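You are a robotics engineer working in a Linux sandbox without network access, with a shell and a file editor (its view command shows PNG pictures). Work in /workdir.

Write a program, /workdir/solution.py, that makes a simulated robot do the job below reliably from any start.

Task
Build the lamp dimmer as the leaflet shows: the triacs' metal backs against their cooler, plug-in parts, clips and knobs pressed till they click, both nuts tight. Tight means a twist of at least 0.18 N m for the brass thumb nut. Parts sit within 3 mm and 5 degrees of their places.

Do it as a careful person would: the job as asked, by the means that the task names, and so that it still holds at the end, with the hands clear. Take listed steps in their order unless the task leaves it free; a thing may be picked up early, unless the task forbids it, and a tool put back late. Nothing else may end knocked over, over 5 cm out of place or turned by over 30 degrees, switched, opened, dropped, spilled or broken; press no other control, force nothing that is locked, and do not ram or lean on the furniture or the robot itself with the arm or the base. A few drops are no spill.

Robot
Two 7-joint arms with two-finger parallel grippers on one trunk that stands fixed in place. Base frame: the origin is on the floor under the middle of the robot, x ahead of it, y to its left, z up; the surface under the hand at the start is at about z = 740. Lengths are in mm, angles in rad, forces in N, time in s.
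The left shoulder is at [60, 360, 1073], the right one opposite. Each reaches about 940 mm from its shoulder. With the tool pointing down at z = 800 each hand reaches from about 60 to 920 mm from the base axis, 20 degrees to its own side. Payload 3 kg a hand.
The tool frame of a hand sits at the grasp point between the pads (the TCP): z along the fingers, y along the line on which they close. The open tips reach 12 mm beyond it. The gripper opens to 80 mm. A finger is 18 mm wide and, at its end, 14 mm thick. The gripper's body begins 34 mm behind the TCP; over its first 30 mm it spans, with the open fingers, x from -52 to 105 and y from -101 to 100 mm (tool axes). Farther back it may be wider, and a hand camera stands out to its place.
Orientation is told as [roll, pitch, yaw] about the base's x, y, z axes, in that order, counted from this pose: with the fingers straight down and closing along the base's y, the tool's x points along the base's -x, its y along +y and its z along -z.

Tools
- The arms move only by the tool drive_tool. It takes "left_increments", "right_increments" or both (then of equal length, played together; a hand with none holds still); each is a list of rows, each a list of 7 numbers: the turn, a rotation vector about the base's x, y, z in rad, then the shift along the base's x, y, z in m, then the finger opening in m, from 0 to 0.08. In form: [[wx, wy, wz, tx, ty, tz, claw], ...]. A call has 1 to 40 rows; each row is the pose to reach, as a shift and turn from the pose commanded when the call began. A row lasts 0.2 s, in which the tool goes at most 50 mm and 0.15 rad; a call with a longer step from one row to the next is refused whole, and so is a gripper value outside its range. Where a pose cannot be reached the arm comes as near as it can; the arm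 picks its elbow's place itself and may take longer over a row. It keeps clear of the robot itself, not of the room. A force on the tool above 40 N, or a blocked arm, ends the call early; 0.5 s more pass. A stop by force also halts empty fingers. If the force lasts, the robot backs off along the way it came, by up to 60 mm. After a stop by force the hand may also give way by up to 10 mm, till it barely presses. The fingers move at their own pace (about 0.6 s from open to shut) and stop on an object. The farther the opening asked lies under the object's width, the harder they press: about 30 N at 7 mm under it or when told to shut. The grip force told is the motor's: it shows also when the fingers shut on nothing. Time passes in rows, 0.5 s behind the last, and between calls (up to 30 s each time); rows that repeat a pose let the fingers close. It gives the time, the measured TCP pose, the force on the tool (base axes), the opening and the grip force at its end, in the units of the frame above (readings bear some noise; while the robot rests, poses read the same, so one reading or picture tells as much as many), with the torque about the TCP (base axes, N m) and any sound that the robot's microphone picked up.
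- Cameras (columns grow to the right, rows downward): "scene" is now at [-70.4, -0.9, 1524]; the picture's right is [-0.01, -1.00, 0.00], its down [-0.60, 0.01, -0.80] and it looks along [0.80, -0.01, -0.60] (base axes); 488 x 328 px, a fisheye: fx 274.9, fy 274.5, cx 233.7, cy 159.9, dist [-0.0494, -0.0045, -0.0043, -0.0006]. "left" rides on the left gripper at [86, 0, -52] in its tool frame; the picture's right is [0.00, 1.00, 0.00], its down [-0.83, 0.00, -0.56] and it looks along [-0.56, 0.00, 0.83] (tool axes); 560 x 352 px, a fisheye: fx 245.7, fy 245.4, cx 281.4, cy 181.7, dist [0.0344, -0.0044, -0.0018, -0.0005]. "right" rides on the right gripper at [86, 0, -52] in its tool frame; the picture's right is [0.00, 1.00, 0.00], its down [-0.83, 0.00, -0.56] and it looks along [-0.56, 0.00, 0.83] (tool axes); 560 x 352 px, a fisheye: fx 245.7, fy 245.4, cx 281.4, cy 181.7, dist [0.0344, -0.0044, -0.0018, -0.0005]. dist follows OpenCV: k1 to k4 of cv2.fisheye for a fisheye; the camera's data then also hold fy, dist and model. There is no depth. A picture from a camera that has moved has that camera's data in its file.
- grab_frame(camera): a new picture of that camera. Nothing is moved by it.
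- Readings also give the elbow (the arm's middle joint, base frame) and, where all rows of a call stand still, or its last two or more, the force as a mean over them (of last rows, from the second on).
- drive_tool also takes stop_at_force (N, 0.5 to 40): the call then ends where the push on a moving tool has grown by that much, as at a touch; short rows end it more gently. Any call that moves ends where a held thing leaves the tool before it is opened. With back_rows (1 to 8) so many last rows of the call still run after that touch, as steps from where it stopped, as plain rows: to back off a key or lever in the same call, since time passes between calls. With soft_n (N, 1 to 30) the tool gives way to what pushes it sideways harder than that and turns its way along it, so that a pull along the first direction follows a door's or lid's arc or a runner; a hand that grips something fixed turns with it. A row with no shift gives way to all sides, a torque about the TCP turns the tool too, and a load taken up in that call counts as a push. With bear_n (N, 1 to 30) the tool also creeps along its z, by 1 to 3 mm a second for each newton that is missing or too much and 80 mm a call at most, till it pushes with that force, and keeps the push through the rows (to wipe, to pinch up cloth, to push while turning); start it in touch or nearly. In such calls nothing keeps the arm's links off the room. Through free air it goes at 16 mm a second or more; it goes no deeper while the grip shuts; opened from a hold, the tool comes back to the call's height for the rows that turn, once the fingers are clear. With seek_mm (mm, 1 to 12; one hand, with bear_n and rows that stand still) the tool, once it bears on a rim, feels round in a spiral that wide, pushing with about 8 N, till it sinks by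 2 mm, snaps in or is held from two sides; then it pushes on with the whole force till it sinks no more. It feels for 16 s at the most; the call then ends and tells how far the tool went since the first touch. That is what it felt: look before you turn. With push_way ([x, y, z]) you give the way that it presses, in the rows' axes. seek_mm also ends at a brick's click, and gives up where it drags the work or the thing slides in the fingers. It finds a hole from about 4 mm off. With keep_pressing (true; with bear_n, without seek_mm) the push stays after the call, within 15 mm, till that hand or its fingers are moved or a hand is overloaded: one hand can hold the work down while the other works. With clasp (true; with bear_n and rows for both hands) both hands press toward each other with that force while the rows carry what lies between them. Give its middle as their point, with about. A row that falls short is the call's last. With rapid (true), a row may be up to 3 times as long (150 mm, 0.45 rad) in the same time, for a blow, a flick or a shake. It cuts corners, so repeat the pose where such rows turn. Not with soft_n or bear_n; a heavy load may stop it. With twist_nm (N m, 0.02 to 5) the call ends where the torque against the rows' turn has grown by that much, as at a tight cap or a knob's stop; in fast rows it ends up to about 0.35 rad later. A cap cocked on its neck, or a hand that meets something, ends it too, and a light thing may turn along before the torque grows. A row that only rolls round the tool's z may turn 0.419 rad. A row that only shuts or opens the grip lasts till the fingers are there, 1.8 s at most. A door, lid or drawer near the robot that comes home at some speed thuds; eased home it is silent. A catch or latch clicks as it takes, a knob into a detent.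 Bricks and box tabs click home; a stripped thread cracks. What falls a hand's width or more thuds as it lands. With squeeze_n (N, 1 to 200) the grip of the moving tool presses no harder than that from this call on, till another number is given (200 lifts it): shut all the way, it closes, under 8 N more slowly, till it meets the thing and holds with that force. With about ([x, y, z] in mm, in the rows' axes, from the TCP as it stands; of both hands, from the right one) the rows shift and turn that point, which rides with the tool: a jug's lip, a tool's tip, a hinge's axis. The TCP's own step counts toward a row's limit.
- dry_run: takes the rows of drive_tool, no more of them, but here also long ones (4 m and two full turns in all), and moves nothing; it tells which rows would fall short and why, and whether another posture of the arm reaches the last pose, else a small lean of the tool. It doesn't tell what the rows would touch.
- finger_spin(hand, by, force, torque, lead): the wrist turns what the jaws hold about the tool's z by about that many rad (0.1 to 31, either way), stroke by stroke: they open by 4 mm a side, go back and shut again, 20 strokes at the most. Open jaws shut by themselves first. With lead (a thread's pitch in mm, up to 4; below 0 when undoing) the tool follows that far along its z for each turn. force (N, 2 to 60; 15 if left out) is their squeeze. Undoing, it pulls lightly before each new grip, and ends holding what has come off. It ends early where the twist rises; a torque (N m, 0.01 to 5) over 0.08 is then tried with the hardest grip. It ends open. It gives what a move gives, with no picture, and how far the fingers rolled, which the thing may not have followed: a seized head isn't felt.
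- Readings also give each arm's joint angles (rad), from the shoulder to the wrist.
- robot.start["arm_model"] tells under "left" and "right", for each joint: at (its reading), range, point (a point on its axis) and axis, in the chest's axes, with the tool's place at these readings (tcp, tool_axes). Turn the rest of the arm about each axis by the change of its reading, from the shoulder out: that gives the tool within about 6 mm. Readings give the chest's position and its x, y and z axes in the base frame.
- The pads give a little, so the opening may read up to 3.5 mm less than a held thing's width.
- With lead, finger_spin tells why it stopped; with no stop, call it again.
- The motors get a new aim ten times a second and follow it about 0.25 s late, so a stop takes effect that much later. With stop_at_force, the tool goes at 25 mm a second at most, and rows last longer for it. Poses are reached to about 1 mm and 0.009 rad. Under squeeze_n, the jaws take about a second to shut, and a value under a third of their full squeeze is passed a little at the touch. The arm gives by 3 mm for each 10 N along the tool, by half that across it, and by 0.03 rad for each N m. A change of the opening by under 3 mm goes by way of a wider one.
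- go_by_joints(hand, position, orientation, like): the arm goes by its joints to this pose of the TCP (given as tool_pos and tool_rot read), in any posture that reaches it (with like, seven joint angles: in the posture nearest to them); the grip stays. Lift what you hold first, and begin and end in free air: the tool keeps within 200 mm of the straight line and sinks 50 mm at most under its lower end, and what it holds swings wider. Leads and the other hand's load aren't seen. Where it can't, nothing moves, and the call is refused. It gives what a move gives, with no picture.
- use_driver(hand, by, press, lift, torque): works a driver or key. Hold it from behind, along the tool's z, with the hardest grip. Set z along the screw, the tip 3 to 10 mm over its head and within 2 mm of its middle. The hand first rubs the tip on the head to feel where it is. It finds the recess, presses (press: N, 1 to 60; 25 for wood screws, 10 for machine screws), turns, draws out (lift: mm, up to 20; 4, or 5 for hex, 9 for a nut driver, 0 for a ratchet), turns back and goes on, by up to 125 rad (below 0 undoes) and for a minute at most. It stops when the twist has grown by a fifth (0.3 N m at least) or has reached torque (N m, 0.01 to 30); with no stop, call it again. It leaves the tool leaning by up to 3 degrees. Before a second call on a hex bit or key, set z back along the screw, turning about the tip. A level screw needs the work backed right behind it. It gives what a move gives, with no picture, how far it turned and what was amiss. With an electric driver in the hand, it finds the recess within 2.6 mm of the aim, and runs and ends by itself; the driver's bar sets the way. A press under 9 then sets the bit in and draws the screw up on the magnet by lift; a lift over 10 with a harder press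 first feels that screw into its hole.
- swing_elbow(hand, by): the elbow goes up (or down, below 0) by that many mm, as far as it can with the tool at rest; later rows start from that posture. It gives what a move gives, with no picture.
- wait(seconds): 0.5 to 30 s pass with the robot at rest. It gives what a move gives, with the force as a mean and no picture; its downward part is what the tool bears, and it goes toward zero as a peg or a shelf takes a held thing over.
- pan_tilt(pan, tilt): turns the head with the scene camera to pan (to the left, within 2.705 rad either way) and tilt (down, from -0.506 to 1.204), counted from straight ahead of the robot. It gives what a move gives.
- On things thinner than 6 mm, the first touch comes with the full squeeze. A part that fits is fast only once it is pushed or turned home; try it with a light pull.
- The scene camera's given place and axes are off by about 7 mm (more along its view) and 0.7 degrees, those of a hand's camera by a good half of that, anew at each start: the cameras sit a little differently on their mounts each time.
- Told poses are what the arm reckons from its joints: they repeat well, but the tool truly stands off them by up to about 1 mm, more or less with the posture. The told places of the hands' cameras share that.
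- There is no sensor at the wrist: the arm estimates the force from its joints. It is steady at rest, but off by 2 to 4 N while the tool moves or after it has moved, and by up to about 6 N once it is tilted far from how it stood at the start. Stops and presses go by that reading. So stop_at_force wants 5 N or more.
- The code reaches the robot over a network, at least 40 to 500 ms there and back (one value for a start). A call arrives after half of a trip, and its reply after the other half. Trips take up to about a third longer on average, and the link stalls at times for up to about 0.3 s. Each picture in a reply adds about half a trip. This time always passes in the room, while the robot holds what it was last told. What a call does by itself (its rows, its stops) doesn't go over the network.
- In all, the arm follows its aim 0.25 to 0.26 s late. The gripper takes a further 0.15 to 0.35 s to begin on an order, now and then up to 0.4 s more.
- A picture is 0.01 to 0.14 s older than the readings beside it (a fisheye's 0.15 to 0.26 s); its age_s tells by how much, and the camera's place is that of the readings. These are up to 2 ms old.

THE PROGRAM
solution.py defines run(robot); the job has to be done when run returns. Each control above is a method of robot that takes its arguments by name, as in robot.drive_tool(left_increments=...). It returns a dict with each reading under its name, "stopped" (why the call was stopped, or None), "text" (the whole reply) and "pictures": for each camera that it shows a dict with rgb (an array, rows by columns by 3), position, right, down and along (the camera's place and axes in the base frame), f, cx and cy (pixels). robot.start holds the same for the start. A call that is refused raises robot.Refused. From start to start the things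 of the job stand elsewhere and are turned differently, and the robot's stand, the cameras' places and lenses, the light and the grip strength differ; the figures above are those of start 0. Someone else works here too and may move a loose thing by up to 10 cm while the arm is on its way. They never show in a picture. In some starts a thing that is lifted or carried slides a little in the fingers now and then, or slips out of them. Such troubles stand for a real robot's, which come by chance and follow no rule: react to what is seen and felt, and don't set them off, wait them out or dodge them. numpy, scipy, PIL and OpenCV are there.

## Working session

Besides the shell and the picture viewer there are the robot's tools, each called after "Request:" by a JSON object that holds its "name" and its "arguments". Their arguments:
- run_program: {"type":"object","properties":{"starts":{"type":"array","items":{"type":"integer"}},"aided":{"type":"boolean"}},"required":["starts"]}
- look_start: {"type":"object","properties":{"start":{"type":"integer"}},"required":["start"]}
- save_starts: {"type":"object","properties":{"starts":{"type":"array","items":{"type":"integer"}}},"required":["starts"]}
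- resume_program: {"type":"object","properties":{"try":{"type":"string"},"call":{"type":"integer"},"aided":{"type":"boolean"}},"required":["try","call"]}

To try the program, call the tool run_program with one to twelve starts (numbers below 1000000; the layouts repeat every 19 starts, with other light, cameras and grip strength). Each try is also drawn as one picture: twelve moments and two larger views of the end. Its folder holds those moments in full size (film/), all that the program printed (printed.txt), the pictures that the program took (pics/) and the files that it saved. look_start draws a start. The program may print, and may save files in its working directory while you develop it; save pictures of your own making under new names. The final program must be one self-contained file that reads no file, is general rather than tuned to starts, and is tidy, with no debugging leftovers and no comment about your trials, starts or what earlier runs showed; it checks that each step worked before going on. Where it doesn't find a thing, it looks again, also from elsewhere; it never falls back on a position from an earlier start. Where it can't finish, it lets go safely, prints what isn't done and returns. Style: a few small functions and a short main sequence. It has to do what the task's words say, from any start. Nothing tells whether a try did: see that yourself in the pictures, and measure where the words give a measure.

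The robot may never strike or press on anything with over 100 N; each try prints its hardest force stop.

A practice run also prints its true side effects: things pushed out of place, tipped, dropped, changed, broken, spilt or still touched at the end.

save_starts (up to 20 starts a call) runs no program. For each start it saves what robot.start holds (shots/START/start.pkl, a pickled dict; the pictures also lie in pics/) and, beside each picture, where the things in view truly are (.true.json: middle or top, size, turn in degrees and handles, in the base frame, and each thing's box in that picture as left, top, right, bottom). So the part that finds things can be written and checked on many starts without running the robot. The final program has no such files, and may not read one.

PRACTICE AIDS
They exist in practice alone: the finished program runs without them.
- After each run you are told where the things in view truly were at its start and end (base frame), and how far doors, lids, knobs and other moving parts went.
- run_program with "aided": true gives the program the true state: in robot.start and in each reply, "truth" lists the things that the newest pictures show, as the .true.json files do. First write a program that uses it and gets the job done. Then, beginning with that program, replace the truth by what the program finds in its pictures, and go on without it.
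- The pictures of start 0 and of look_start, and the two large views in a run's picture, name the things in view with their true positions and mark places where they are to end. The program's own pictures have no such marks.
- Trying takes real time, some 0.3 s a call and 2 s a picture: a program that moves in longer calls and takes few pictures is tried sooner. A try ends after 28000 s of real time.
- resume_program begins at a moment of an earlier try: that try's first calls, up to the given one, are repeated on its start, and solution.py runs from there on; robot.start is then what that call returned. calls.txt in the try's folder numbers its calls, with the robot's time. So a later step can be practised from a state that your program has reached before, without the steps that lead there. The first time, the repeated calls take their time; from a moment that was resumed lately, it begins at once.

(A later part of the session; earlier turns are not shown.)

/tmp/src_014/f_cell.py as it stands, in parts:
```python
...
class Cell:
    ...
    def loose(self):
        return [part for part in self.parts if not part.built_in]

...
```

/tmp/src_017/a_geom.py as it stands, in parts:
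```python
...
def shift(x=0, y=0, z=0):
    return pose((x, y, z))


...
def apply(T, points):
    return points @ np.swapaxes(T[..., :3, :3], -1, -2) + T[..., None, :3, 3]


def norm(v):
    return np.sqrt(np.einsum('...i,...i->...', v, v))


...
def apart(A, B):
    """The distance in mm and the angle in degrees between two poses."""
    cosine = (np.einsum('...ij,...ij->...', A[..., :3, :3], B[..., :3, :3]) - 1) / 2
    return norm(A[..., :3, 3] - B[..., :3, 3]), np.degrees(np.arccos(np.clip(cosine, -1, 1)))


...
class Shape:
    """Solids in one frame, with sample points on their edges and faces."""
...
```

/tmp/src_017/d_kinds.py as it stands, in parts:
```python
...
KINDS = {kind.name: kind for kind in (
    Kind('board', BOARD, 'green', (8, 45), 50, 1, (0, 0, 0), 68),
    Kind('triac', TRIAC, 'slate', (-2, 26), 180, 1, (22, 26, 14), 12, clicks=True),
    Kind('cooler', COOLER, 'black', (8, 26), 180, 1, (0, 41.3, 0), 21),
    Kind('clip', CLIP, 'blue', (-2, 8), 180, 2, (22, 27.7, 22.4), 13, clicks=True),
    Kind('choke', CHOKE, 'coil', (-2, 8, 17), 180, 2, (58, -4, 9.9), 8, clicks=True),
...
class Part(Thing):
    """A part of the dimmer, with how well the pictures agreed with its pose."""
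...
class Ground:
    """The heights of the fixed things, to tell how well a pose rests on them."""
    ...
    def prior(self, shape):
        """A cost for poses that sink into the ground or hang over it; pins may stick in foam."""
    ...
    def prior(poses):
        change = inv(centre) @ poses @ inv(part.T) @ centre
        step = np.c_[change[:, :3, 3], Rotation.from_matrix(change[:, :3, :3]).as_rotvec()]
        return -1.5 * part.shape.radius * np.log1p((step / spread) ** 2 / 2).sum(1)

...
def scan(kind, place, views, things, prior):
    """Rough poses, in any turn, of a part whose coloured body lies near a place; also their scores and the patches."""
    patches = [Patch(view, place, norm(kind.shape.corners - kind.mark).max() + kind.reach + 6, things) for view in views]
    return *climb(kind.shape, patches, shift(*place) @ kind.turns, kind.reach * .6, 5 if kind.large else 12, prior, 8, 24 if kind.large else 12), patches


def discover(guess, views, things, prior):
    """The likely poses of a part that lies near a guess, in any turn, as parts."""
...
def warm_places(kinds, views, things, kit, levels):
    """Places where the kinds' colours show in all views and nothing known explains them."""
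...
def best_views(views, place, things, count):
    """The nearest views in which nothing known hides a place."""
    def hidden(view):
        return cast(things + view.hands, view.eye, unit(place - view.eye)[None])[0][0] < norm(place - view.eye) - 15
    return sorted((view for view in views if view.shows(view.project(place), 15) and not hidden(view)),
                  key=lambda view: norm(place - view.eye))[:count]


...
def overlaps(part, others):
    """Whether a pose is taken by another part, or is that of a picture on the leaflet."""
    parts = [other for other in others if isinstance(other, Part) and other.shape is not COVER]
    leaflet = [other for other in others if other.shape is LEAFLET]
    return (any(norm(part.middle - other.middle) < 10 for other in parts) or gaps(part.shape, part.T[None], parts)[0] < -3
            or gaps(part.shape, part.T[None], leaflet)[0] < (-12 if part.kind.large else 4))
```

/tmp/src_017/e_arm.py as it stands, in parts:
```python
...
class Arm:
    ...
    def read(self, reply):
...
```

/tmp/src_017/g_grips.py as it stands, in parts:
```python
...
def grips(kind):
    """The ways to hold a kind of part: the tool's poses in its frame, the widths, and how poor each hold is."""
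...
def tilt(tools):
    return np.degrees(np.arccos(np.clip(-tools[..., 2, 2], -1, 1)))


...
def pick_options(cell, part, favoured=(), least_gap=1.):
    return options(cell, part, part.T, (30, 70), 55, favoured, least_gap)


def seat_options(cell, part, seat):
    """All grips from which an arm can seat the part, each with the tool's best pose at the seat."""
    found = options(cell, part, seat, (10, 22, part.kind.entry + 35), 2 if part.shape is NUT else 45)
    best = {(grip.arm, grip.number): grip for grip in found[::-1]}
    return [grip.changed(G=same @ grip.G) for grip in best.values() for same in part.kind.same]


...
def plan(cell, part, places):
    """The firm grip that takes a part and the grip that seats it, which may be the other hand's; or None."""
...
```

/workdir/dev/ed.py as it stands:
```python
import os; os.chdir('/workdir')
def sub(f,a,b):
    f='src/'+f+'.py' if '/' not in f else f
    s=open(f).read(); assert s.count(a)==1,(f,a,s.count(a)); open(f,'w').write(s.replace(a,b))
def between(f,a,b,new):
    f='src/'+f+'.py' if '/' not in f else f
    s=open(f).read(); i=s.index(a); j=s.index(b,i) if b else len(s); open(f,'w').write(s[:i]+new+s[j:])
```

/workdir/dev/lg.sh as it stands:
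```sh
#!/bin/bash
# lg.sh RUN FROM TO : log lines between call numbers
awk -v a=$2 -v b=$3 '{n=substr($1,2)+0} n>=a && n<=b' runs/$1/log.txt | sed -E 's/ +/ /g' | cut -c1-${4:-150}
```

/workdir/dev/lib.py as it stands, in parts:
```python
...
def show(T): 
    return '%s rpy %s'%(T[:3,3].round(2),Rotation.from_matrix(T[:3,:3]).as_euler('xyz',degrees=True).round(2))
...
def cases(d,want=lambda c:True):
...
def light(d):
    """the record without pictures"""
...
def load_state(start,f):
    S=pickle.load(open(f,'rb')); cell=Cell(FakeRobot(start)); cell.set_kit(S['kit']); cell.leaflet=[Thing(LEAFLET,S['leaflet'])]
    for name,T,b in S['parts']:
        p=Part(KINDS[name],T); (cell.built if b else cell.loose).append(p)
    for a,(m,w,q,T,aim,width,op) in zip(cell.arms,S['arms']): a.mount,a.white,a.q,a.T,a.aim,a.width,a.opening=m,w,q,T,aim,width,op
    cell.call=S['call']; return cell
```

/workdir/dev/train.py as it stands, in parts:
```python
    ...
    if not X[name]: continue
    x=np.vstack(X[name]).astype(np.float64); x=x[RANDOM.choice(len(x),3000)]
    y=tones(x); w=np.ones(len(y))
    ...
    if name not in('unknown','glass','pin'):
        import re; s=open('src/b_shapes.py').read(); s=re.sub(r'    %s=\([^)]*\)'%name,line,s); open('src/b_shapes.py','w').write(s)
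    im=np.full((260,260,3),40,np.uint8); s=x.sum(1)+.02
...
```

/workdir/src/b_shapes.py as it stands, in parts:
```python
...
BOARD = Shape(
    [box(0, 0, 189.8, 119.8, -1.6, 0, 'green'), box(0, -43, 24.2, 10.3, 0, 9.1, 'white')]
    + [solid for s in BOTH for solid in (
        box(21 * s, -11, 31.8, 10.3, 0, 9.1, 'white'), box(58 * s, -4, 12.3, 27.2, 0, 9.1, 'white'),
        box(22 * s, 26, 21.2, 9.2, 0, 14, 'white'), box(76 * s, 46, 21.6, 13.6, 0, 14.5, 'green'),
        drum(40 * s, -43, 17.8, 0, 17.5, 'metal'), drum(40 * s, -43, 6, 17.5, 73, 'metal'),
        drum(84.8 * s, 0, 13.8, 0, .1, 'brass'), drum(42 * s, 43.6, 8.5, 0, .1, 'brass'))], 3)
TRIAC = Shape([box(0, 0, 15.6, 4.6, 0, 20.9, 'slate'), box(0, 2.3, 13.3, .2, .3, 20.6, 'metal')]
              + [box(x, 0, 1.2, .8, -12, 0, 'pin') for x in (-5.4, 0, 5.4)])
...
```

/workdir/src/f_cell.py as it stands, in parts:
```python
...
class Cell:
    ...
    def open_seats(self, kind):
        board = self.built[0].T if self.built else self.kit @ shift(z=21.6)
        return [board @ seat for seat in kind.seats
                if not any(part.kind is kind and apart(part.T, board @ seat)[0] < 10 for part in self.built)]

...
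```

```bash
cd /workdir; export OMP_NUM_THREADS=1 OPENBLAS_NUM_THREADS=1; python3 - <<'E'
exec(open('dev/ed.py').read())
sub('b_shapes',"TRIAC = Shape(","""BOARD.wire = np.vstack([BOARD.wire, [(x, y, -.8) for x in range(-88, 89, 8) for y in range(-56, 57, 8)]])
TRIAC = Shape(""")
E
grep -h -m1 " plan " runs/01[34]_start7/log.txt; cat > /tmp/t1.py <<'E'
exec(open('/workdir/dev/lib.py').read())
r='runs/017_start26'; start,L=light(r)
G,w,c=grips(KINDS['board']); print([(int(x),int((w==x).sum()),round(c[w==x].min(),1)) for x in np.unique(w)], apply(G@shift(z=12.1),np.zeros((1,3)))[:,0,2].min())
cell=load_state(start,r+'/state_00.pkl'); p=cell.loose[0]; seat=cell.open_seats(p.kind)[0]
for k in range(2):
    o=plan(cell,p,seat_options(cell,p,seat)); print(o and (o[0].cost,o[0].width,show(o[0].G)))
for g in pick_options(cell,p)[:4]: print(g.arm.side,g.width,'%.1f'%g.cost,'tilt %.0f'%tilt(g.tool),g.number,show(g.G))
ground=Ground(cell.kit)
for c in list(cases(r,lambda c:c['what']=='survey'))[:5]:
    views,things=c['views'],c['things']; kind=KINDS['board']; print('survey',[m[0][:4] for m in c['result']][:3],len(views))
    for k,place in warm_places([kind],views,things,ground.kit,()):
        near=best_views(views,place,things,5)
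        if near:
            poses,score,_=scan(kind,place,near,things,ground.prior(kind.shape))
            if norm(place-p.middle)<120: 
                d=discover(Part(kind,poses[0]),near,things,ground.prior(kind.shape))[0]
                print('  ',apply(ground.back,place[None])[0].round(),len(near),'%.0f'%score[0],apart(poses[0],p.T)[0].round(),apart(poses[0],p.T)[1].round(),'->',apart(d.T,p.T)[0].round(),apart(d.T,p.T)[1].round(),'%.1f/%.2f'%(d.colour_fit,d.edge_fit),overlaps(d,things))
            else: print('     other',apply(ground.back,place[None])[0].round(),'%.0f'%score[0])
E
python3 /tmp/t1.py | sed 's/np.float64//g'
```

```text
[133]   plan 2.4+2.6 right w10/19 tilt 2 [ -2. -11.  17.] place tilt 10 [ -2. -11.  17.]
[37]   plan 2.6+2.5 right w10/19 tilt 2 [ -2. -11.  17.] place tilt 10 [ -2. -11.  17.]
[(9, 242, (1.9)), (10, 158, (1.6)), (12, 82, (3.1))] 1.5
((2.4398791469186323), np.int64(10), '[ -1.83 -11.    14.96] rpy [180. -10.   0.]')
((2.2216165889457544), np.int64(10), '[ -1.83 -11.    14.96] rpy [180. -10.   0.]')
right 10 2.3 tilt 2 56 [ -1.83 -11.    14.96] rpy [180.  10. 180.]
right 10 2.3 tilt 2 57 [ -1.83 -11.    14.96] rpy [180. -10.   0.]
right 9 2.6 tilt 12 394 [14.95 26.   14.68] rpy [180.  20. 180.]
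right 10 2.7 tilt 2 54 [ -2.17 -11.    16.93] rpy [180.  10. 180.]
survey ['boar', 'cool', 'cove'] 12
   [295. 121.   8.] 5 12841 82.0 171.0 -> 101.0 164.0 1.7/0.24 False
   [289.  88.  45.] 5 4174 12.0 18.0 -> 0.0 0.0 2.3/0.67 False
     other [-560.  199.   45.] 19057
     other [148. 289.  45.] 223
survey ['cool', 'cove', 'nut'] 12
   [295. 127.   8.] 5 12775 80.0 178.0 -> 74.0 179.0 0.9/0.22 False
   [295.  97.  45.] 5 21854 7.0 2.0 -> 6.0 1.0 2.2/0.67 False
     other [-560.  214.   45.] 18090
     other [142. 289.  45.] 456
survey ['cool', 'cove', 'chok'] 12
   [295. 127.   8.] 5 7681 66.0 165.0 -> 94.0 164.0 1.5/0.24 False
   [289.  88.  45.] 5 6100 58.0 66.0 -> 94.0 165.0 1.7/0.22 False
     other [-560.  193.   45.] 21614
     other [145. 289.  45.] 429
survey ['boar', 'cool', 'cove'] 12
   [295. 127.   8.] 5 12209 76.0 172.0 -> 77.0 172.0 1.3/0.21 False
   [295. 103.  45.] 5 11718 11.0 21.0 -> 6.0 0.0 2.2/0.66 False
     other [-560.  220.   45.] 24062
     other [145. 289.  45.] 18
survey ['boar', 'cool', 'cove'] 12
   [295. 133.   8.] 5 10675 68.0 174.0 -> 67.0 179.0 1.1/0.23 False
   [295. 103.  45.] 5 22568 12.0 3.0 -> 13.0 1.0 2.2/0.65 False
     other [-560.  214.   45.] 19918
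     other [142. 289.  45.] 396
```

```bash
cd /workdir; for r in 25 26 19 22 31 28 53; do echo "== $r"; grep -E "NO PLAN|remedies|shove|put_down|TROUBLE|HEARD|^\[[0-9]+\] (CHOKE|CAPAC|FUSE)|study (choke|capac|fuse)| plan " runs/017_start$r/log.txt | sed -n '/CHOKE/,$p' | grep -B3 -A4 -E "NO PLAN|TROUBLE" | cut -c1-150 | head -70; done | head -230
```

```text
== 25
[393] CHOKE [ t=582 ]
[398]    57 study choke 3.0/0.57 [2013] true [0.3, -0.1, 1.3] tilt 93/94
[398]   NO PLAN
[398]   remedies 23.2:[15, -3] 23.2:[-15, -3] 23.2:[-13, -7] 23.5:cover
[405]   shove left [15. -3.  0.] h 8.5 tilt 12 went 11
[405] TROUBLE the choke had no room to be taken
[415]    58 study choke 3.0/0.58 [2250] true [-0.7, -1.3, 0.5] tilt 93/95
[415]   NO PLAN
[415]   remedies 14.2:[15, -3] 23.2:[13, -8] 23.2:[-10, -11] 23.2:[-13, -7] 23.2:[-15, -3] 23.7:cover
[421]   shove left [15. -3.  0.] h 4.6 tilt 12 went 11
[421] TROUBLE the choke had no room to be taken
[430]    59 study choke 2.7/0.52 [1947] true [0.2, -1.2, -0.0] tilt 93/94
[430]   NO PLAN
[430]   remedies 10.8:cover 15.1:choke 23.2:[-10, -11] 23.2:[-13, -7] 23.2:[13, -8] 23.2:[-15, -3]
[445]   -- put_down
[450] TROUBLE the choke had no room to be taken
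[490]    63 study choke 2.5/0.44 [1726] true [-0.0, -2.0, 1.0] tilt 93/94
[490]   NO PLAN
[490]   remedies 7.4:[-26, 15] 7.6:[-19, 23] 7.6:[-43, 25] 7.9:[-79, -14] 7.9:[-32, 38] 8.1:[43, 25]
[497]   shove left [-32.  38.  -0.] h 11.4 tilt 0 went 28
[497] TROUBLE the choke had no room to be taken
[506]    64 study choke 2.6/0.48 [1811, 1351] true [-0.8, -1.7, 1.1] tilt 93/93
[506]   NO PLAN
[506]   remedies 7.4:[10, 11] 7.6:[0, 15] 7.6:[-10, 28] 7.6:[26, 15] 8.0:[-49, 9] 8.3:[-49, -9]
[513]   shove left [10. 11. -0.] h 3.0 tilt 0 went 10
[513] TROUBLE the choke had no room to be taken
[520]    65 study choke 3.1/0.58 [2199] true [-1.0, -1.2, 0.9] tilt 93/96
[520]   NO PLAN
[520]   remedies 4.3:choke
[532]   -- put_down
[538] TROUBLE the choke had no room to be taken
[546]    68 study choke 2.8/0.56 [2030] true [-0.5, -0.1, 0.5] tilt 93/95
[546]   plan 4.9+4.6 right w28/37 tilt 5 [10. -0. -0.] -> left w25 place tilt 10 [-2.  0. 28.]
[599] CHOKE [ t=987 ]
[604]    78 study choke 2.7/0.49 [1905] true [0.1, -0.2, 0.3] tilt 93/96
[604]   NO PLAN
[604]   remedies 8.6:choke 11.8:[-13, -7] 11.9:[-15, -3] 11.9:[15, -3] 11.9:[-15, 3] 11.9:[13, -8]
[615]   -- put_down
[620] TROUBLE the choke had no room to be taken
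[628]    81 study choke 2.6/0.47 [1905] true [0.4, 0.1, 0.9] tilt 93/96
[628]   plan 5.1+4.6 right w28/37 tilt 14 [-9.  0. -2.] -> left w25 place tilt 10 [ 2.  0. 28.]
[680] FUSE [ t=1109 ]
[688]    91 study fuse 3.1/0.59 [1622, 1359] true [0.8, 0.2, 1.0] tilt 94/94
[688]   NO PLAN
[688]   remedies 6.9:[-43, -25] 7.0:[-32, -38] 7.5:[-26, -15] 7.5:[-69, -40] 7.6:[-27, -75] 7.6:cover
[694]   shove left [-43. -25.   0.] h 1.5 tilt 0 went 46
[694] TROUBLE the fuse had no room to be taken
[703]    92 study fuse 2.8/0.67 [1258, 855] true [0.6, -0.6, -0.1] tilt 90/92
[703]   plan 3.6+4.6 left w18/27 tilt 9 [  2. -14.   9.] -> right w24 place tilt 30 [ 0.  6. 12.]
[757] CAPACITOR [ t=1237 ]
[762]    102 study capac 3.7/0.62 [2205] true [0.4, -0.9, -0.3] tilt 90/89
== 26
[589] CHOKE [ t=1019 ]
[595]    79 study choke 3.1/0.49 [2138] true [-0.0, 0.6, -0.2] tilt 93/96
[595]   NO PLAN
[595]   remedies 3.2:choke
[606]   -- put_down
[612] TROUBLE the choke had no room to be taken
[621]    82 study choke 2.8/0.49 [2049] true [1.3, -0.8, 1.1] tilt 93/96
[621]   plan 5.0+4.6 left w28/37 tilt 6 [-10.   0.   2.] -> right w25 place tilt 10 [ 2. -0. 28.]
[675] CHOKE [ t=1155 ]
[681]    92 study choke 3.0/0.55 [2175] true [0.3, 0.2, 0.5] tilt 97/98
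[681]   NO PLAN
[681]   remedies 3.5:choke
[692]   -- put_down
[699] TROUBLE the choke had no room to be taken
[707]    95 study choke 2.2/0.53 [1541] true [1.0, -0.7, 0.9] tilt 93/93
[707]   plan 4.9+4.6 right w28/37 tilt 17 [ 9. -0. -2.] -> left w25 place tilt 10 [-2.  0. 28.]
[756] FUSE [ t=1288 ]
[763]    105 study fuse 3.3/0.57 [1556] true [-0.2, 0.8, 0.4] tilt 84/84
--
[888]   plan 5.5+3.0 right w26/30 tilt 27 [  0. -14.   7.] -> left w10 place tilt 20 [-2.  0. 26.]
[948]   plan 1.5+1.5 left w12/21 tilt 0 [-0.  5. 93.] place tilt 0 [-0.  5. 93.]
[986]   plan 2.6+2.7 left w26/35 tilt 1 [-0.  0. 18.] place tilt 0 [-0.  0. 18.]
[1010] TROUBLE the right arm did not get there: it fell short
[1046]   NO PLAN
[1046]   remedies 2.6:nut
[1057]   -- put_down
[1062] TROUBLE the nut had no room to be taken
[1069]   plan 3.2+2.6 left w26/35 tilt 1 [ 0.  0. 18.] place tilt 0 [ 0.  0. 18.]
[1130]   plan 2.2+2.0 left w23/32 tilt 0 [ 0.  0. 17.] place tilt 0 [ 0.  0. 17.]
[1175]   plan 2.6+2.1 left w23/32 tilt 10 [-1.  1. 17.] place tilt 10 [-1.  1. 17.]
== 19
[352] CHOKE [ t=498 ]
[358]    56 study choke 2.9/0.62 [2034] true [-0.9, -0.5, 0.2] tilt 93/95
[358]   NO PLAN
[358]   remedies 5.0:choke
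[369]   -- put_down
[375] TROUBLE the choke had no room to be taken
[383]    59 study choke 2.6/0.49 [1793] true [-0.6, -0.0, 0.5] tilt 93/95
[383]   plan 4.5+4.8 right w28/37 tilt 5 [-10.   0.   2.] -> left w25 place tilt 10 [ 2.  0. 28.]
[436] CHOKE [ t=612 ]
[442]    69 study choke 2.8/0.54 [2085] true [-0.3, -0.2, 0.0] tilt 93/94
[442]   NO PLAN
[442]   remedies 5.8:[-49, -9] 6.0:[-49, 9] 6.2:[-79, 14] 6.2:[0, -15] 6.3:[-79, -14] 6.3:[-43, -25]
[448]   shove left [ -0. -15.   0.] h 12.4 tilt 0 went 11
[448] TROUBLE the choke had no room to be taken
[455]    70 study choke 2.6/0.51 [1821] true [-1.2, 0.1, -0.2] tilt 96/97
[455]   NO PLAN
[455]   remedies 8.9:choke 10.8:[-5, -14] 10.8:[-13, -7] 10.8:[10, -12] 10.9:[-10, -11] 11.0:[0, -15]
[466]   -- put_down
[471] TROUBLE the choke had no room to be taken
[480]    73 study choke 2.6/0.49 [1900] true [-1.1, -0.2, 1.0] tilt 93/96
[480]   plan 5.7+4.8 left w28/37 tilt 44 [-8.  0. -2.] -> right w25 place tilt 10 [ 2. -0. 28.]
[539] FUSE [ t=788 ]
[544]    83 study fuse 3.3/0.66 [1615, 1363] true [-0.4, 0.6, 0.2] tilt 90/90
== 22
[342] CHOKE [ t=564 ]
[349]    52 study choke 3.1/0.50 [2139] true [0.2, -0.1, 0.4] tilt 93/95
[349]   plan 7.7+4.7 right w28/37 tilt 6 [-10.   0.   2.] -> left w25 place tilt 10 [ 2. -0. 28.]
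[363] TROUBLE the fingers did not close on the choke as planned
[379]    55 study choke 3.0/0.57 [2059] true [-0.3, 0.1, 0.4] tilt 93/94
[379]   NO PLAN
[379]   remedies 3.6:choke
[391]   -- put_down
[396] TROUBLE the choke had no room to be taken
[405]    58 study choke 2.9/0.53 [1939] true [0.4, -0.2, -0.2] tilt 93/95
[405]   plan 4.5+4.9 right w28/37 tilt 5 [-10.   0.  -0.] -> left w25 place tilt 10 [ 2.  0. 28.]
[463] CHOKE [ t=757 ]
[468]    69 study choke 2.7/0.52 [1908] true [0.5, -0.5, -0.0] tilt 90/92
[468]   plan 5.2+4.6 right w28/37 tilt 18 [-9.  0. -2.] -> left w25 place tilt 10 [ 2. -0. 28.]
[497]     HEARD thud
[497] TROUBLE the left arm did not get there: stopped (left hand): the held thing left the tool; the commanded pose is now the measured one
[539]    75 study choke 2.5/0.44 [1845] true [0.8, -0.9, 0.7] tilt 93/96
[539]   NO PLAN
[539]   remedies 6.9:[-30, 5] 7.2:[-30, -5] 8.5:[-13, 8] 8.6:[79, -14] 8.8:choke 9.6:[-10, 11]
[546]   shove left [-30.  -5.   0.] h 1.8 tilt 0 went 26
[546] TROUBLE the choke had no room to be taken
[554]    76 study choke 2.6/0.46 [1907] true [-0.1, 0.1, 1.2] tilt 93/95
[554]   plan 5.4+4.6 right w28/37 tilt 15 [-9.  0. -2.] -> left w25 place tilt 10 [ 2. -0. 28.]
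[608] FUSE [ t=1009 ]
[617]    86 study fuse 3.2/0.50 [1660] true [0.6, -0.7, 0.9] tilt 90/88
--
[676]    96 study capac 4.0/0.70 [2426, 1976] true [-0.2, -0.2, -0.1] tilt 90/91
[676]   plan 2.9+2.8 right w26/35 tilt 9 [-0. 12.  3.] -> left w10 place tilt 20 [ 2.  0. 26.]
[707]     HEARD thud
[707] TROUBLE the right arm did not get there: stopped (left hand): the held thing left the tool; the commanded pose is now the measured one
[752]    102 study capac 3.5/0.59 [2106] true [0.5, -0.2, -0.4] tilt 90/90
[752]   plan 3.6+2.7 left w26/35 tilt 20 [  0. -12.   1.] -> right w10 place tilt 20 [ 1.  0. 24.]
[804] CAPACITOR [ t=1323 ]
[810]    112 study capac 3.7/0.61 [2115] true [0.6, 0.2, -0.1] tilt 108/109
[810]   plan 3.5+2.3 right w26/35 tilt 11 [ 0. -7.  5.] -> left w10 place tilt 10 [-2.  0. 23.]
[854] TROUBLE the right arm did not get there: it fell short
[873]   plan 1.7+1.6 left w12/21 tilt 10 [ 4.  5. 90.] place tilt 10 [ 4.  5. 90.]
[911]   plan 3.4+2.6 left w26/35 tilt 9 [-0.  0. 18.] place tilt 0 [-0.  0. 18.]
[925] TROUBLE the left arm did not get there: stopped (left hand): the held thing left the tool; the commanded pose is now the measured one
[964]   plan 3.5+2.9 left w26/35 tilt 10 [-0.  0. 20.] place tilt 0 [-0.  0. 20.]
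[1022]   plan 3.7+2.9 right w26/35 tilt 9 [-0. -0. 20.] place tilt 0 [-0. -0. 20.]
[1083]   plan 2.7+2.1 left w23/32 tilt 11 [ 1.  1. 17.] place tilt 10 [ 1.  1. 17.]
[1123]   plan 2.0+2.0 left w23/32 tilt 1 [ 0.  0. 17.] place tilt 0 [ 0.  0. 17.]
== 31
[275] CHOKE [ t=497 ]
[281]    47 study choke 2.8/0.55 [1852] true [0.3, 0.1, 0.2] tilt 70/71
[281]   NO PLAN
[281]   remedies 3.0:choke
[292]   -- put_down
[298] TROUBLE the choke had no room to be taken
[305]    50 study choke -2.3/0.16 [-1110] true [42.8, -24.2, -10.5] tilt 93/135
[308]    51 study choke -3.0/0.13 [-1625, -1813, -1978] true [64.3, -18.0, -11.0] tilt 93/151
[348]    52 study choke 2.8/0.49 [1993] true [-0.5, -1.2, 0.3] tilt 93/95
[348]   NO PLAN
[348]   remedies 6.4:[-15, 3] 6.5:[-10, 12] 6.6:[-13, 8] 7.8:[-69, -40] 8.0:[30, 5] 8.7:choke
[354]   shove right [-15.   3.   0.] h 2.3 tilt 0 went 11
[354] TROUBLE the choke had no room to be taken
[363]    53 study choke 3.1/0.46 [2101] true [0.1, -0.6, 0.4] tilt 93/95
[363]   NO PLAN
[363]   remedies 3.4:choke
[375] TROUBLE the choke was not carried on: stopped in row 6 (right hand): the held thing left the tool; the commanded pose is now the measured one
[417]    56 study choke 2.8/0.44 [2060] true [-0.8, -1.6, 0.0] tilt 93/95
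[417]   plan 6.1+4.7 left w28/37 tilt 5 [-10.   0.   2.] -> right w25 place tilt 10 [ 2. -0. 28.]
[469] CHOKE [ t=881 ]
[474]    66 study choke 2.3/0.51 [1222] true [0.1, 0.1, -0.2] tilt 0/0
--
[517]   plan 3.5+4.6 left w18/27 tilt 11 [  2. -14.   9.] -> right w24 place tilt 30 [ 0.  6. 12.]
[569] CAPACITOR [ t=1071 ]
[575]    83 study capac 3.5/0.66 [2121, 1790] true [-0.1, -0.3, -0.6] tilt 90/89
[575]   NO PLAN
[575]   remedies 2.7:capacitor
[586]   -- put_down
[594] TROUBLE the capacitor had no room to be taken
[601]    86 study capac 3.4/0.60 [2019, 1729] true [-0.1, -1.4, 0.3] tilt 90/90
[601]   plan 2.0+5.0 right w19/28 tilt 1 [ -0. -12.  10.] -> left w26 place tilt 10 [-0.  3. 26.]
[652] CAPACITOR [ t=1222 ]
[659]    96 study capac 2.7/0.65 [1590, 1364] true [0.3, 0.1, -0.3] tilt 90/91
[659]   NO PLAN
[659]   remedies 2.1:capacitor
[670]   -- put_down
[675] TROUBLE the capacitor had no room to be taken
[682]    99 study capac 3.3/0.64 [2027, 1856] true [-0.1, 0.4, 0.1] tilt 90/90
[682]   NO PLAN
[682]   remedies 2.0:capacitor
[693]   -- put_down
[698] TROUBLE the capacitor had no room to be taken
[706]    102 study capac 3.3/0.58 [1995, 1853] true [-0.7, -0.7, 0.2] tilt 90/90
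[706]   plan 3.2+2.6 left w26/35 tilt 10 [-0. 12.  3.] -> right w10 place tilt 20 [-1.  0. 24.]
[764]   plan 1.7+1.4 left w12/21 tilt 10 [ 0.  5. 90.] place tilt 10 [ 0.  5. 90.]
[806]   plan 3.7+3.0 right w26/35 tilt 10 [-0. -0. 20.] place tilt 0 [-0. -0. 20.]
[818] TROUBLE the right arm did not get there: stopped (right hand): the held thing left the tool; the commanded pose is now the measured one
[859]   plan 3.6+3.0 right w26/35 tilt 10 [ 0. -0. 20.] place tilt 0 [ 0. -0. 20.]
[913]   plan 2.6+2.8 right w26/35 tilt 1 [-0. -0. 18.] place tilt 0 [-0. -0. 18.]
[976]   plan 2.7+2.6 left w23/32 tilt 20 [-1.  3. 17.] place tilt 20 [-1.  3. 17.]
[1021]   plan 2.3+2.1 left w23/32 tilt 1 [-0. -0. 17.] place tilt 0 [-0. -0. 17.]
== 28
[458]   plan 2.3+4.9 right w19/28 tilt 0 [ 0. 13. 10.] -> left w26 place tilt 10 [ 0. -3. 26.]
[517] CAPACITOR [ t=924 ]
[524]    90 study capac 3.5/0.75 [2095, 1718] true [-0.4, -1.3, -0.9] tilt 90/90
[524]   NO PLAN
[524]   remedies 3.0:capacitor
[535]   -- put_down
[540] TROUBLE the capacitor had no room to be taken
[547]    93 study capac 3.2/0.61 [1928, 1774] true [-1.1, 0.0, -0.0] tilt 90/90
[547]   plan 7.0+3.3 left w19/28 tilt 49 [10. 14. 10.] -> right w10 place tilt 10 [-14.   0.  18.]
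[604]   plan 1.7+1.5 left w12/21 tilt 10 [ 4.  5. 90.] place tilt 10 [ 4.  5. 90.]
[642]   plan 2.5+2.6 right w26/35 tilt 1 [-0. -0. 18.] place tilt 0 [-0. -0. 18.]
== 53
[267] CHOKE [ t=421 ]
[273]    48 study choke 2.9/0.60 [1939] true [-0.6, 0.2, -0.2] tilt 93/95
[273]   plan 6.3+4.4 left w28/37 tilt 25 [ 6. -0. -7.] -> right w25 place tilt 18 [-2. -3. 28.]
[307] TROUBLE the choke has slid too far in the fingers
[310]   -- put_down
[323]    55 study choke -1.1/0.25 [-519, -904, -971] true [-5.0, 3.5, -8.5] tilt 109/106
[326]    56 study choke -0.9/0.19 [-431, -856, -919] true [-6.8, -0.3, -6.2] tilt 109/122
[365]    57 study choke 2.7/0.45 [1927] true [-0.5, -0.0, 1.3] tilt 109/108
--
[417] CHOKE [ t=669 ]
[422]    67 study choke 2.6/0.55 [1799] true [-0.3, -0.8, 0.0] tilt 107/109
[422]   plan 7.0+6.7 left w28/32 tilt 27 [10. -0.  0.] -> right w11 place tilt 10 [-0. 11. 33.]
[494] TROUBLE the choke cannot be pressed home
[503]    79 study choke 2.2/0.40 [1205] true [-1.0, -0.1, -0.6] tilt 6/6
```

```bash
cd /workdir; dev/lg.sh 017_start53 417 560 150; echo; grep -n "force\|40" runs/017_start22/calls.txt | grep -i "stop" | grep -v "stop_at_force" | head; python3 - <<'E'
exec(open('/workdir/dev/lib.py').read())
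for r in ('22','26','28'):
    start,L=light('runs/017_start'+r)
    for i,(name,kw,rep) in enumerate(L):
        if not isinstance(rep,str) and rep.get('stopped') and 'as was asked' not in rep['stopped'] and 'twist' not in rep['stopped']: print(r,i+1,name,rep['stopped'][:150])
E
grep -B6 -A3 "fell short" runs/017_start28/log.txt runs/017_start22/log.txt runs/017_start26/log.txt | cut -c1-170
```

```text
[417] 66 put_in choke 2.3/0.48 moved 1.1 mm 0.7 deg true [0.4, 0.4, 0.7] tilt 0/0
[417] misfit [ 0.6 0.3 -0.5] 0.5 -0.45478040322814195
[417] CHOKE [ t=669 ]
[422] 67 study choke 2.6/0.55 [1799] true [-0.3, -0.8, 0.0] tilt 107/109
[422] plan 7.0+6.7 left w28/32 tilt 27 [10. -0. 0.] -> right w11 place tilt 10 [-0. 11. 33.]
[425] 68 grasp choke 3.2/0.70 moved 2.6 mm 1.3 deg true [-2.3, -0.8, 1.7] tilt 107/109
[427] 69 grasp choke 2.3/0.63 moved 0.3 mm 0.6 deg true [-0.5, -0.6, 0.1] tilt 107/109
[432] grasp w 27.3 of 28 F [-1. -0. 0.] g 27
[433] -- hand_over
[438] 70 in_hand choke 2.9/0.66 moved 0.9 mm 2.6 deg true [-0.3, 0.8, -0.4] tilt 78/77
[440] 71 grasp choke 2.6/0.65 moved 0.9 mm 0.8 deg true [0.5, 0.9, -0.0] tilt 78/77
[442] 72 grasp choke 1.6/0.60 moved 0.4 mm 0.8 deg true [0.2, 0.9, 0.3] tilt 78/77
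[447] grasp w 10.8 of 11 F [3. 0. 0.] g 27
[456] refused right x g x g g dq 0.04
[458] 73 in_hand choke 1.7/0.48 moved 0.8 mm 0.3 deg true [0.1, -0.3, 0.0] tilt 2/0
[463] 74 in_hand choke 1.7/0.57 moved 0.7 mm 0.8 deg true [0.5, 0.3, -0.0] tilt 2/1
[468] 75 in_hand choke 2.3/0.45 moved 1.5 mm 7.0 deg true [1.3, -0.1, 2.4] tilt 1/7
[473] 76 in_hand choke 2.5/0.49 moved 0.9 mm 0.5 deg true [2.0, 0.7, 2.0] tilt 6/1
[477] push 7 N went 3.4 of 15.1 off [0.8 0.4 9.7] F [-2. -0. -1.] w 10.8 stop 
[478] push 15 N went 1.7 of 13.7 off [ 3.5 -0.1 8. ] F [-1. -4. 0.] w 10.8 stop 
[479] bear {'bear_n': 12, 'seek_mm': 3, 'push_way': [0, 0, -1], 'rest': 4} off [ 0.5 -1.1 0.9] [ 0. -2. -1.] ['stopped in row 5 (right hand): it sank 
[480] push 12 N went 0.0 of 2.9 off [ 0.5 -1. 1. ] F [-1. -3. 3.] w 10.8 
[481] push 28 N went 0.7 of 9.0 off [ 1.9 -0.3 0.4] F [-14. -10. 17.] w 10.8 
[483] 77 in_hand choke 2.3/0.49 moved 0.4 mm 0.3 deg true [1.5, 0.7, 2.0] tilt 7/4
[483] misfit [ 1.5 -0.4 0.4] 4.6 0.3976251944143314
[487] 78 put_in choke 1.4/0.52 moved 0.5 mm 0.6 deg true [2.7, 0.3, 1.9] tilt 7/4
[487] misfit [ 1.3 -0.1 0.6] 4.1 0.5475567773373768
[487] -- press_home
[492] push 15 N went 9.2 of 16.0 F [-2. 0. 12.] w 0.0 
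[493] push 28 N went 0.2 of 12.0 F [-8. 5. 30.] w 0.0 
[494] TROUBLE the choke cannot be pressed home
[494] -- clear_hands
[503] 79 study choke 2.2/0.40 [1205] true [-1.0, -0.1, -0.6] tilt 6/6
[505] 80 study choke 2.3/0.43 [1373] true [-0.9, 0.1, -0.2] tilt 6/6
[505] plan 3.5+3.9 left w25/34 tilt 12 [ 2. 3. 26.] place tilt 18 [ 2. 3. 26.]
[509] 81 grasp choke 1.8/0.59 moved 0.6 mm 1.6 deg true [-1.0, 0.1, 0.4] tilt 6/5
[511] 82 grasp choke 2.1/0.56 moved 0.3 mm 0.4 deg true [-0.9, 0.0, -0.5] tilt 6/6
[516] grasp w 24.6 of 25 F [ 2. -1. -1.] g 27
[519] 83 in_hand choke 2.2/0.64 moved 1.7 mm 2.2 deg true [-0.1, 1.3, -0.4] tilt 2/2
[524] 84 in_hand choke 2.3/0.47 moved 1.6 mm 1.8 deg true [0.4, 0.2, 0.4] tilt 5/1
[529] 85 in_hand choke 2.1/0.49 moved 1.1 mm 1.0 deg true [0.3, 0.3, -0.3] tilt 4/1
[533] push 7 N went 6.7 of 15.6 off [ 0.7 -0.4 6.9] F [2. 2. 1.] w 24.6 stop 
[534] push 15 N went 6.7 of 10.9 off [ 0.4 -0.4 0.2] F [1. 2. 6.] w 24.6 snap
[538] 86 put_in choke 2.6/0.52 moved 0.4 mm 0.8 deg true [0.1, 1.1, 0.6] tilt 1/0
[538] misfit [ 0.4 -0.4 -0.2] 0.5 -0.19926509886033728
[538] FUSE [ t=853 ]
[545] 87 study fuse 3.0/0.70 [1551] true [-0.6, -1.1, 0.8] tilt 90/89
[545] NO PLAN
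[545] remedies 7.0:cover 24.7:capacitor
[550] 88 study cover 1.9/0.57 [2854] true [-0.4, -0.8, 0.7] tilt 4/4
[553] 89 grasp cover 2.0/0.53 moved 0.8 mm 0.1 deg true [-0.7, -0.2, 1.1] tilt 4/4
[555] 90 grasp cover 2.2/0.52 moved 0.3 mm 0.2 deg true [-0.7, -0.4, 0.8] tilt 4/4
[560] grasp w 67.8 of 67 F [ 1. -2. 0.] g 28

22 363 drive_tool stopped in row 1 (right hand): the force on the tool passed its limit at 40 N (the readings are from after the stop); the commanded pose is now the me
22 497 go_by_joints stopped (left hand): the held thing left the tool; the commanded pose is now the measured one
22 707 go_by_joints stopped (left hand): the held thing left the tool; the commanded pose is now the measured one
22 925 go_by_joints stopped (left hand): the held thing left the tool; the commanded pose is now the measured one
26 819 drive_tool stopped in row 5 (right hand): it sank and bears again, or is held from two sides; the commanded pose is now the measured one
runs/017_start28/log.txt-[236]    39 in_hand clip 1.6/0.49 moved 0.7 mm 0.2 deg true [-0.1, 0.0, -0.6] tilt 2/0
runs/017_start28/log.txt-[240]     push 7 N went 17.8 of 20.6 off [0.2 0.9 0.8] F [ 0. -1.  1.] w 5.1 stop snap
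runs/017_start28/log.txt-[241]     push 15 N went 0.2 of 4.8 off [0.7 1.  0.6] F [-3. -3. 10.] w 5.1  
runs/017_start28/log.txt-[245]    40 put_in clip 2.1/0.58 moved 0.5 mm 0.8 deg true [-0.7, 0.7, -0.3] tilt 0/1
runs/017_start28/log.txt-[245]   misfit [0.4 0.4 0.4] 0.8 0.36388378101185026
runs/017_start28/log.txt-[245] CLIP [ t=439 ]
runs/017_start28/log.txt:[251] TROUBLE the left arm did not get there: it fell short
runs/017_start28/log.txt-[251]     refused left x x x d x d dq 1.79
runs/017_start28/log.txt-[251]   -- clear_hands
runs/017_start28/log.txt-[259]    41 study clip 2.9/0.62 [974] true [-0.7, -0.9, -1.4] tilt 0/2
--
runs/017_start22/log.txt-[828]    115 in_hand capac 3.4/0.57 moved 0.8 mm 4.5 deg true [0.6, 1.0, -0.1] tilt 80/84
runs/017_start22/log.txt-[830]    116 grasp capac 3.4/0.47 moved 0.4 mm 0.2 deg true [0.7, -0.3, 0.6] tilt 80/84
runs/017_start22/log.txt-[832]    117 grasp capac 3.3/0.56 moved 0.5 mm 3.0 deg true [0.5, -0.5, 0.3] tilt 80/82
runs/017_start22/log.txt-[837]   grasp w 9.6 of 10 F [ 4. -0.  1.] g 33
runs/017_start22/log.txt-[845]    118 in_hand capac 2.2/0.32 moved 0.9 mm 0.5 deg true [-0.4, 0.1, -0.9] tilt 0/1
runs/017_start22/log.txt-[845]    119 in_hand capac 2.2/0.31 moved 1.0 mm 1.1 deg true [-0.3, 0.3, -1.1] tilt 0/1
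runs/017_start22/log.txt:[854] TROUBLE the right arm did not get there: it fell short
runs/017_start22/log.txt-[854]     refused right x g x x d x d dq 0.64
runs/017_start22/log.txt-[855]   NO WATCHER
runs/017_start22/log.txt-[856]    120 in_hand capac 2.4/0.33 moved 3.1 mm 3.2 deg true [-0.2, -0.6, -0.3] tilt 2/3
--
runs/017_start26/log.txt-[986]    144 study nut 2.9/0.57 [1495] true [1.4, 0.0, -0.3] tilt 0/1
runs/017_start26/log.txt-[986]   plan 2.6+2.7 left w26/35 tilt 1 [-0.  0. 18.] place tilt 0 [-0.  0. 18.]
runs/017_start26/log.txt-[991]    145 grasp nut 3.2/0.65 moved 1.6 mm 2.2 deg true [0.3, 0.8, 0.6] tilt 0/2
runs/017_start26/log.txt-[993]    146 grasp nut 3.2/0.56 moved 0.3 mm 2.6 deg true [0.4, 0.2, -0.3] tilt 0/1
runs/017_start26/log.txt-[998]   grasp w 24.1 of 26 F [2. 1. 0.] g 30
runs/017_start26/log.txt-[1001]    147 in_hand nut 3.5/0.63 moved 0.4 mm 4.2 deg true [0.1, 0.6, 0.8] tilt 1/4
runs/017_start26/log.txt:[1010] TROUBLE the right arm did not get there: it fell short
runs/017_start26/log.txt-[1010]     refused right x g x x d x d dq 0.51
runs/017_start26/log.txt-[1011]   NO WATCHER
runs/017_start26/log.txt-[1012]    148 in_hand nut 3.5/0.57 moved 2.0 mm 1.4 deg true [0.5, 1.2, 1.3] tilt 3/1
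```

```bash
cd /workdir; ls; wc -l src/*.py solution.py; cat dev/build.py; cat dev/ed.py
```

```text
dev
labels.pkl
pics
rep
runs
shots
solution.py
src
start0
tmp
   255 src/a_geom.py
   102 src/b_shapes.py
   131 src/c_vision.py
   201 src/d_kinds.py
   112 src/d_search.py
   148 src/e_arm.py
   235 src/f_cell.py
   277 src/g_grips.py
   432 src/h_steps.py
  2052 solution.py
  3945 total
import sys,glob,os
os.chdir('/workdir')
s=''.join(open(f).read() for f in sorted(glob.glob('src/*.py')))
if len(sys.argv)>1: s+=open('dev/record.py').read()+''.join(open('dev/'+f+'.py').read() for f in sys.argv[1:])
open('solution.py','w').write(s); compile(s,'solution.py','exec'); print(len(s.splitlines()),'lines')
import os; os.chdir('/workdir')
def sub(f,a,b):
    f='src/'+f+'.py' if '/' not in f else f
    s=open(f).read(); assert s.count(a)==1,(f,a,s.count(a)); open(f,'w').write(s.replace(a,b))
def between(f,a,b,new):
    f='src/'+f+'.py' if '/' not in f else f
    s=open(f).read(); i=s.index(a); j=s.index(b,i) if b else len(s); open(f,'w').write(s[:i]+new+s[j:])
```

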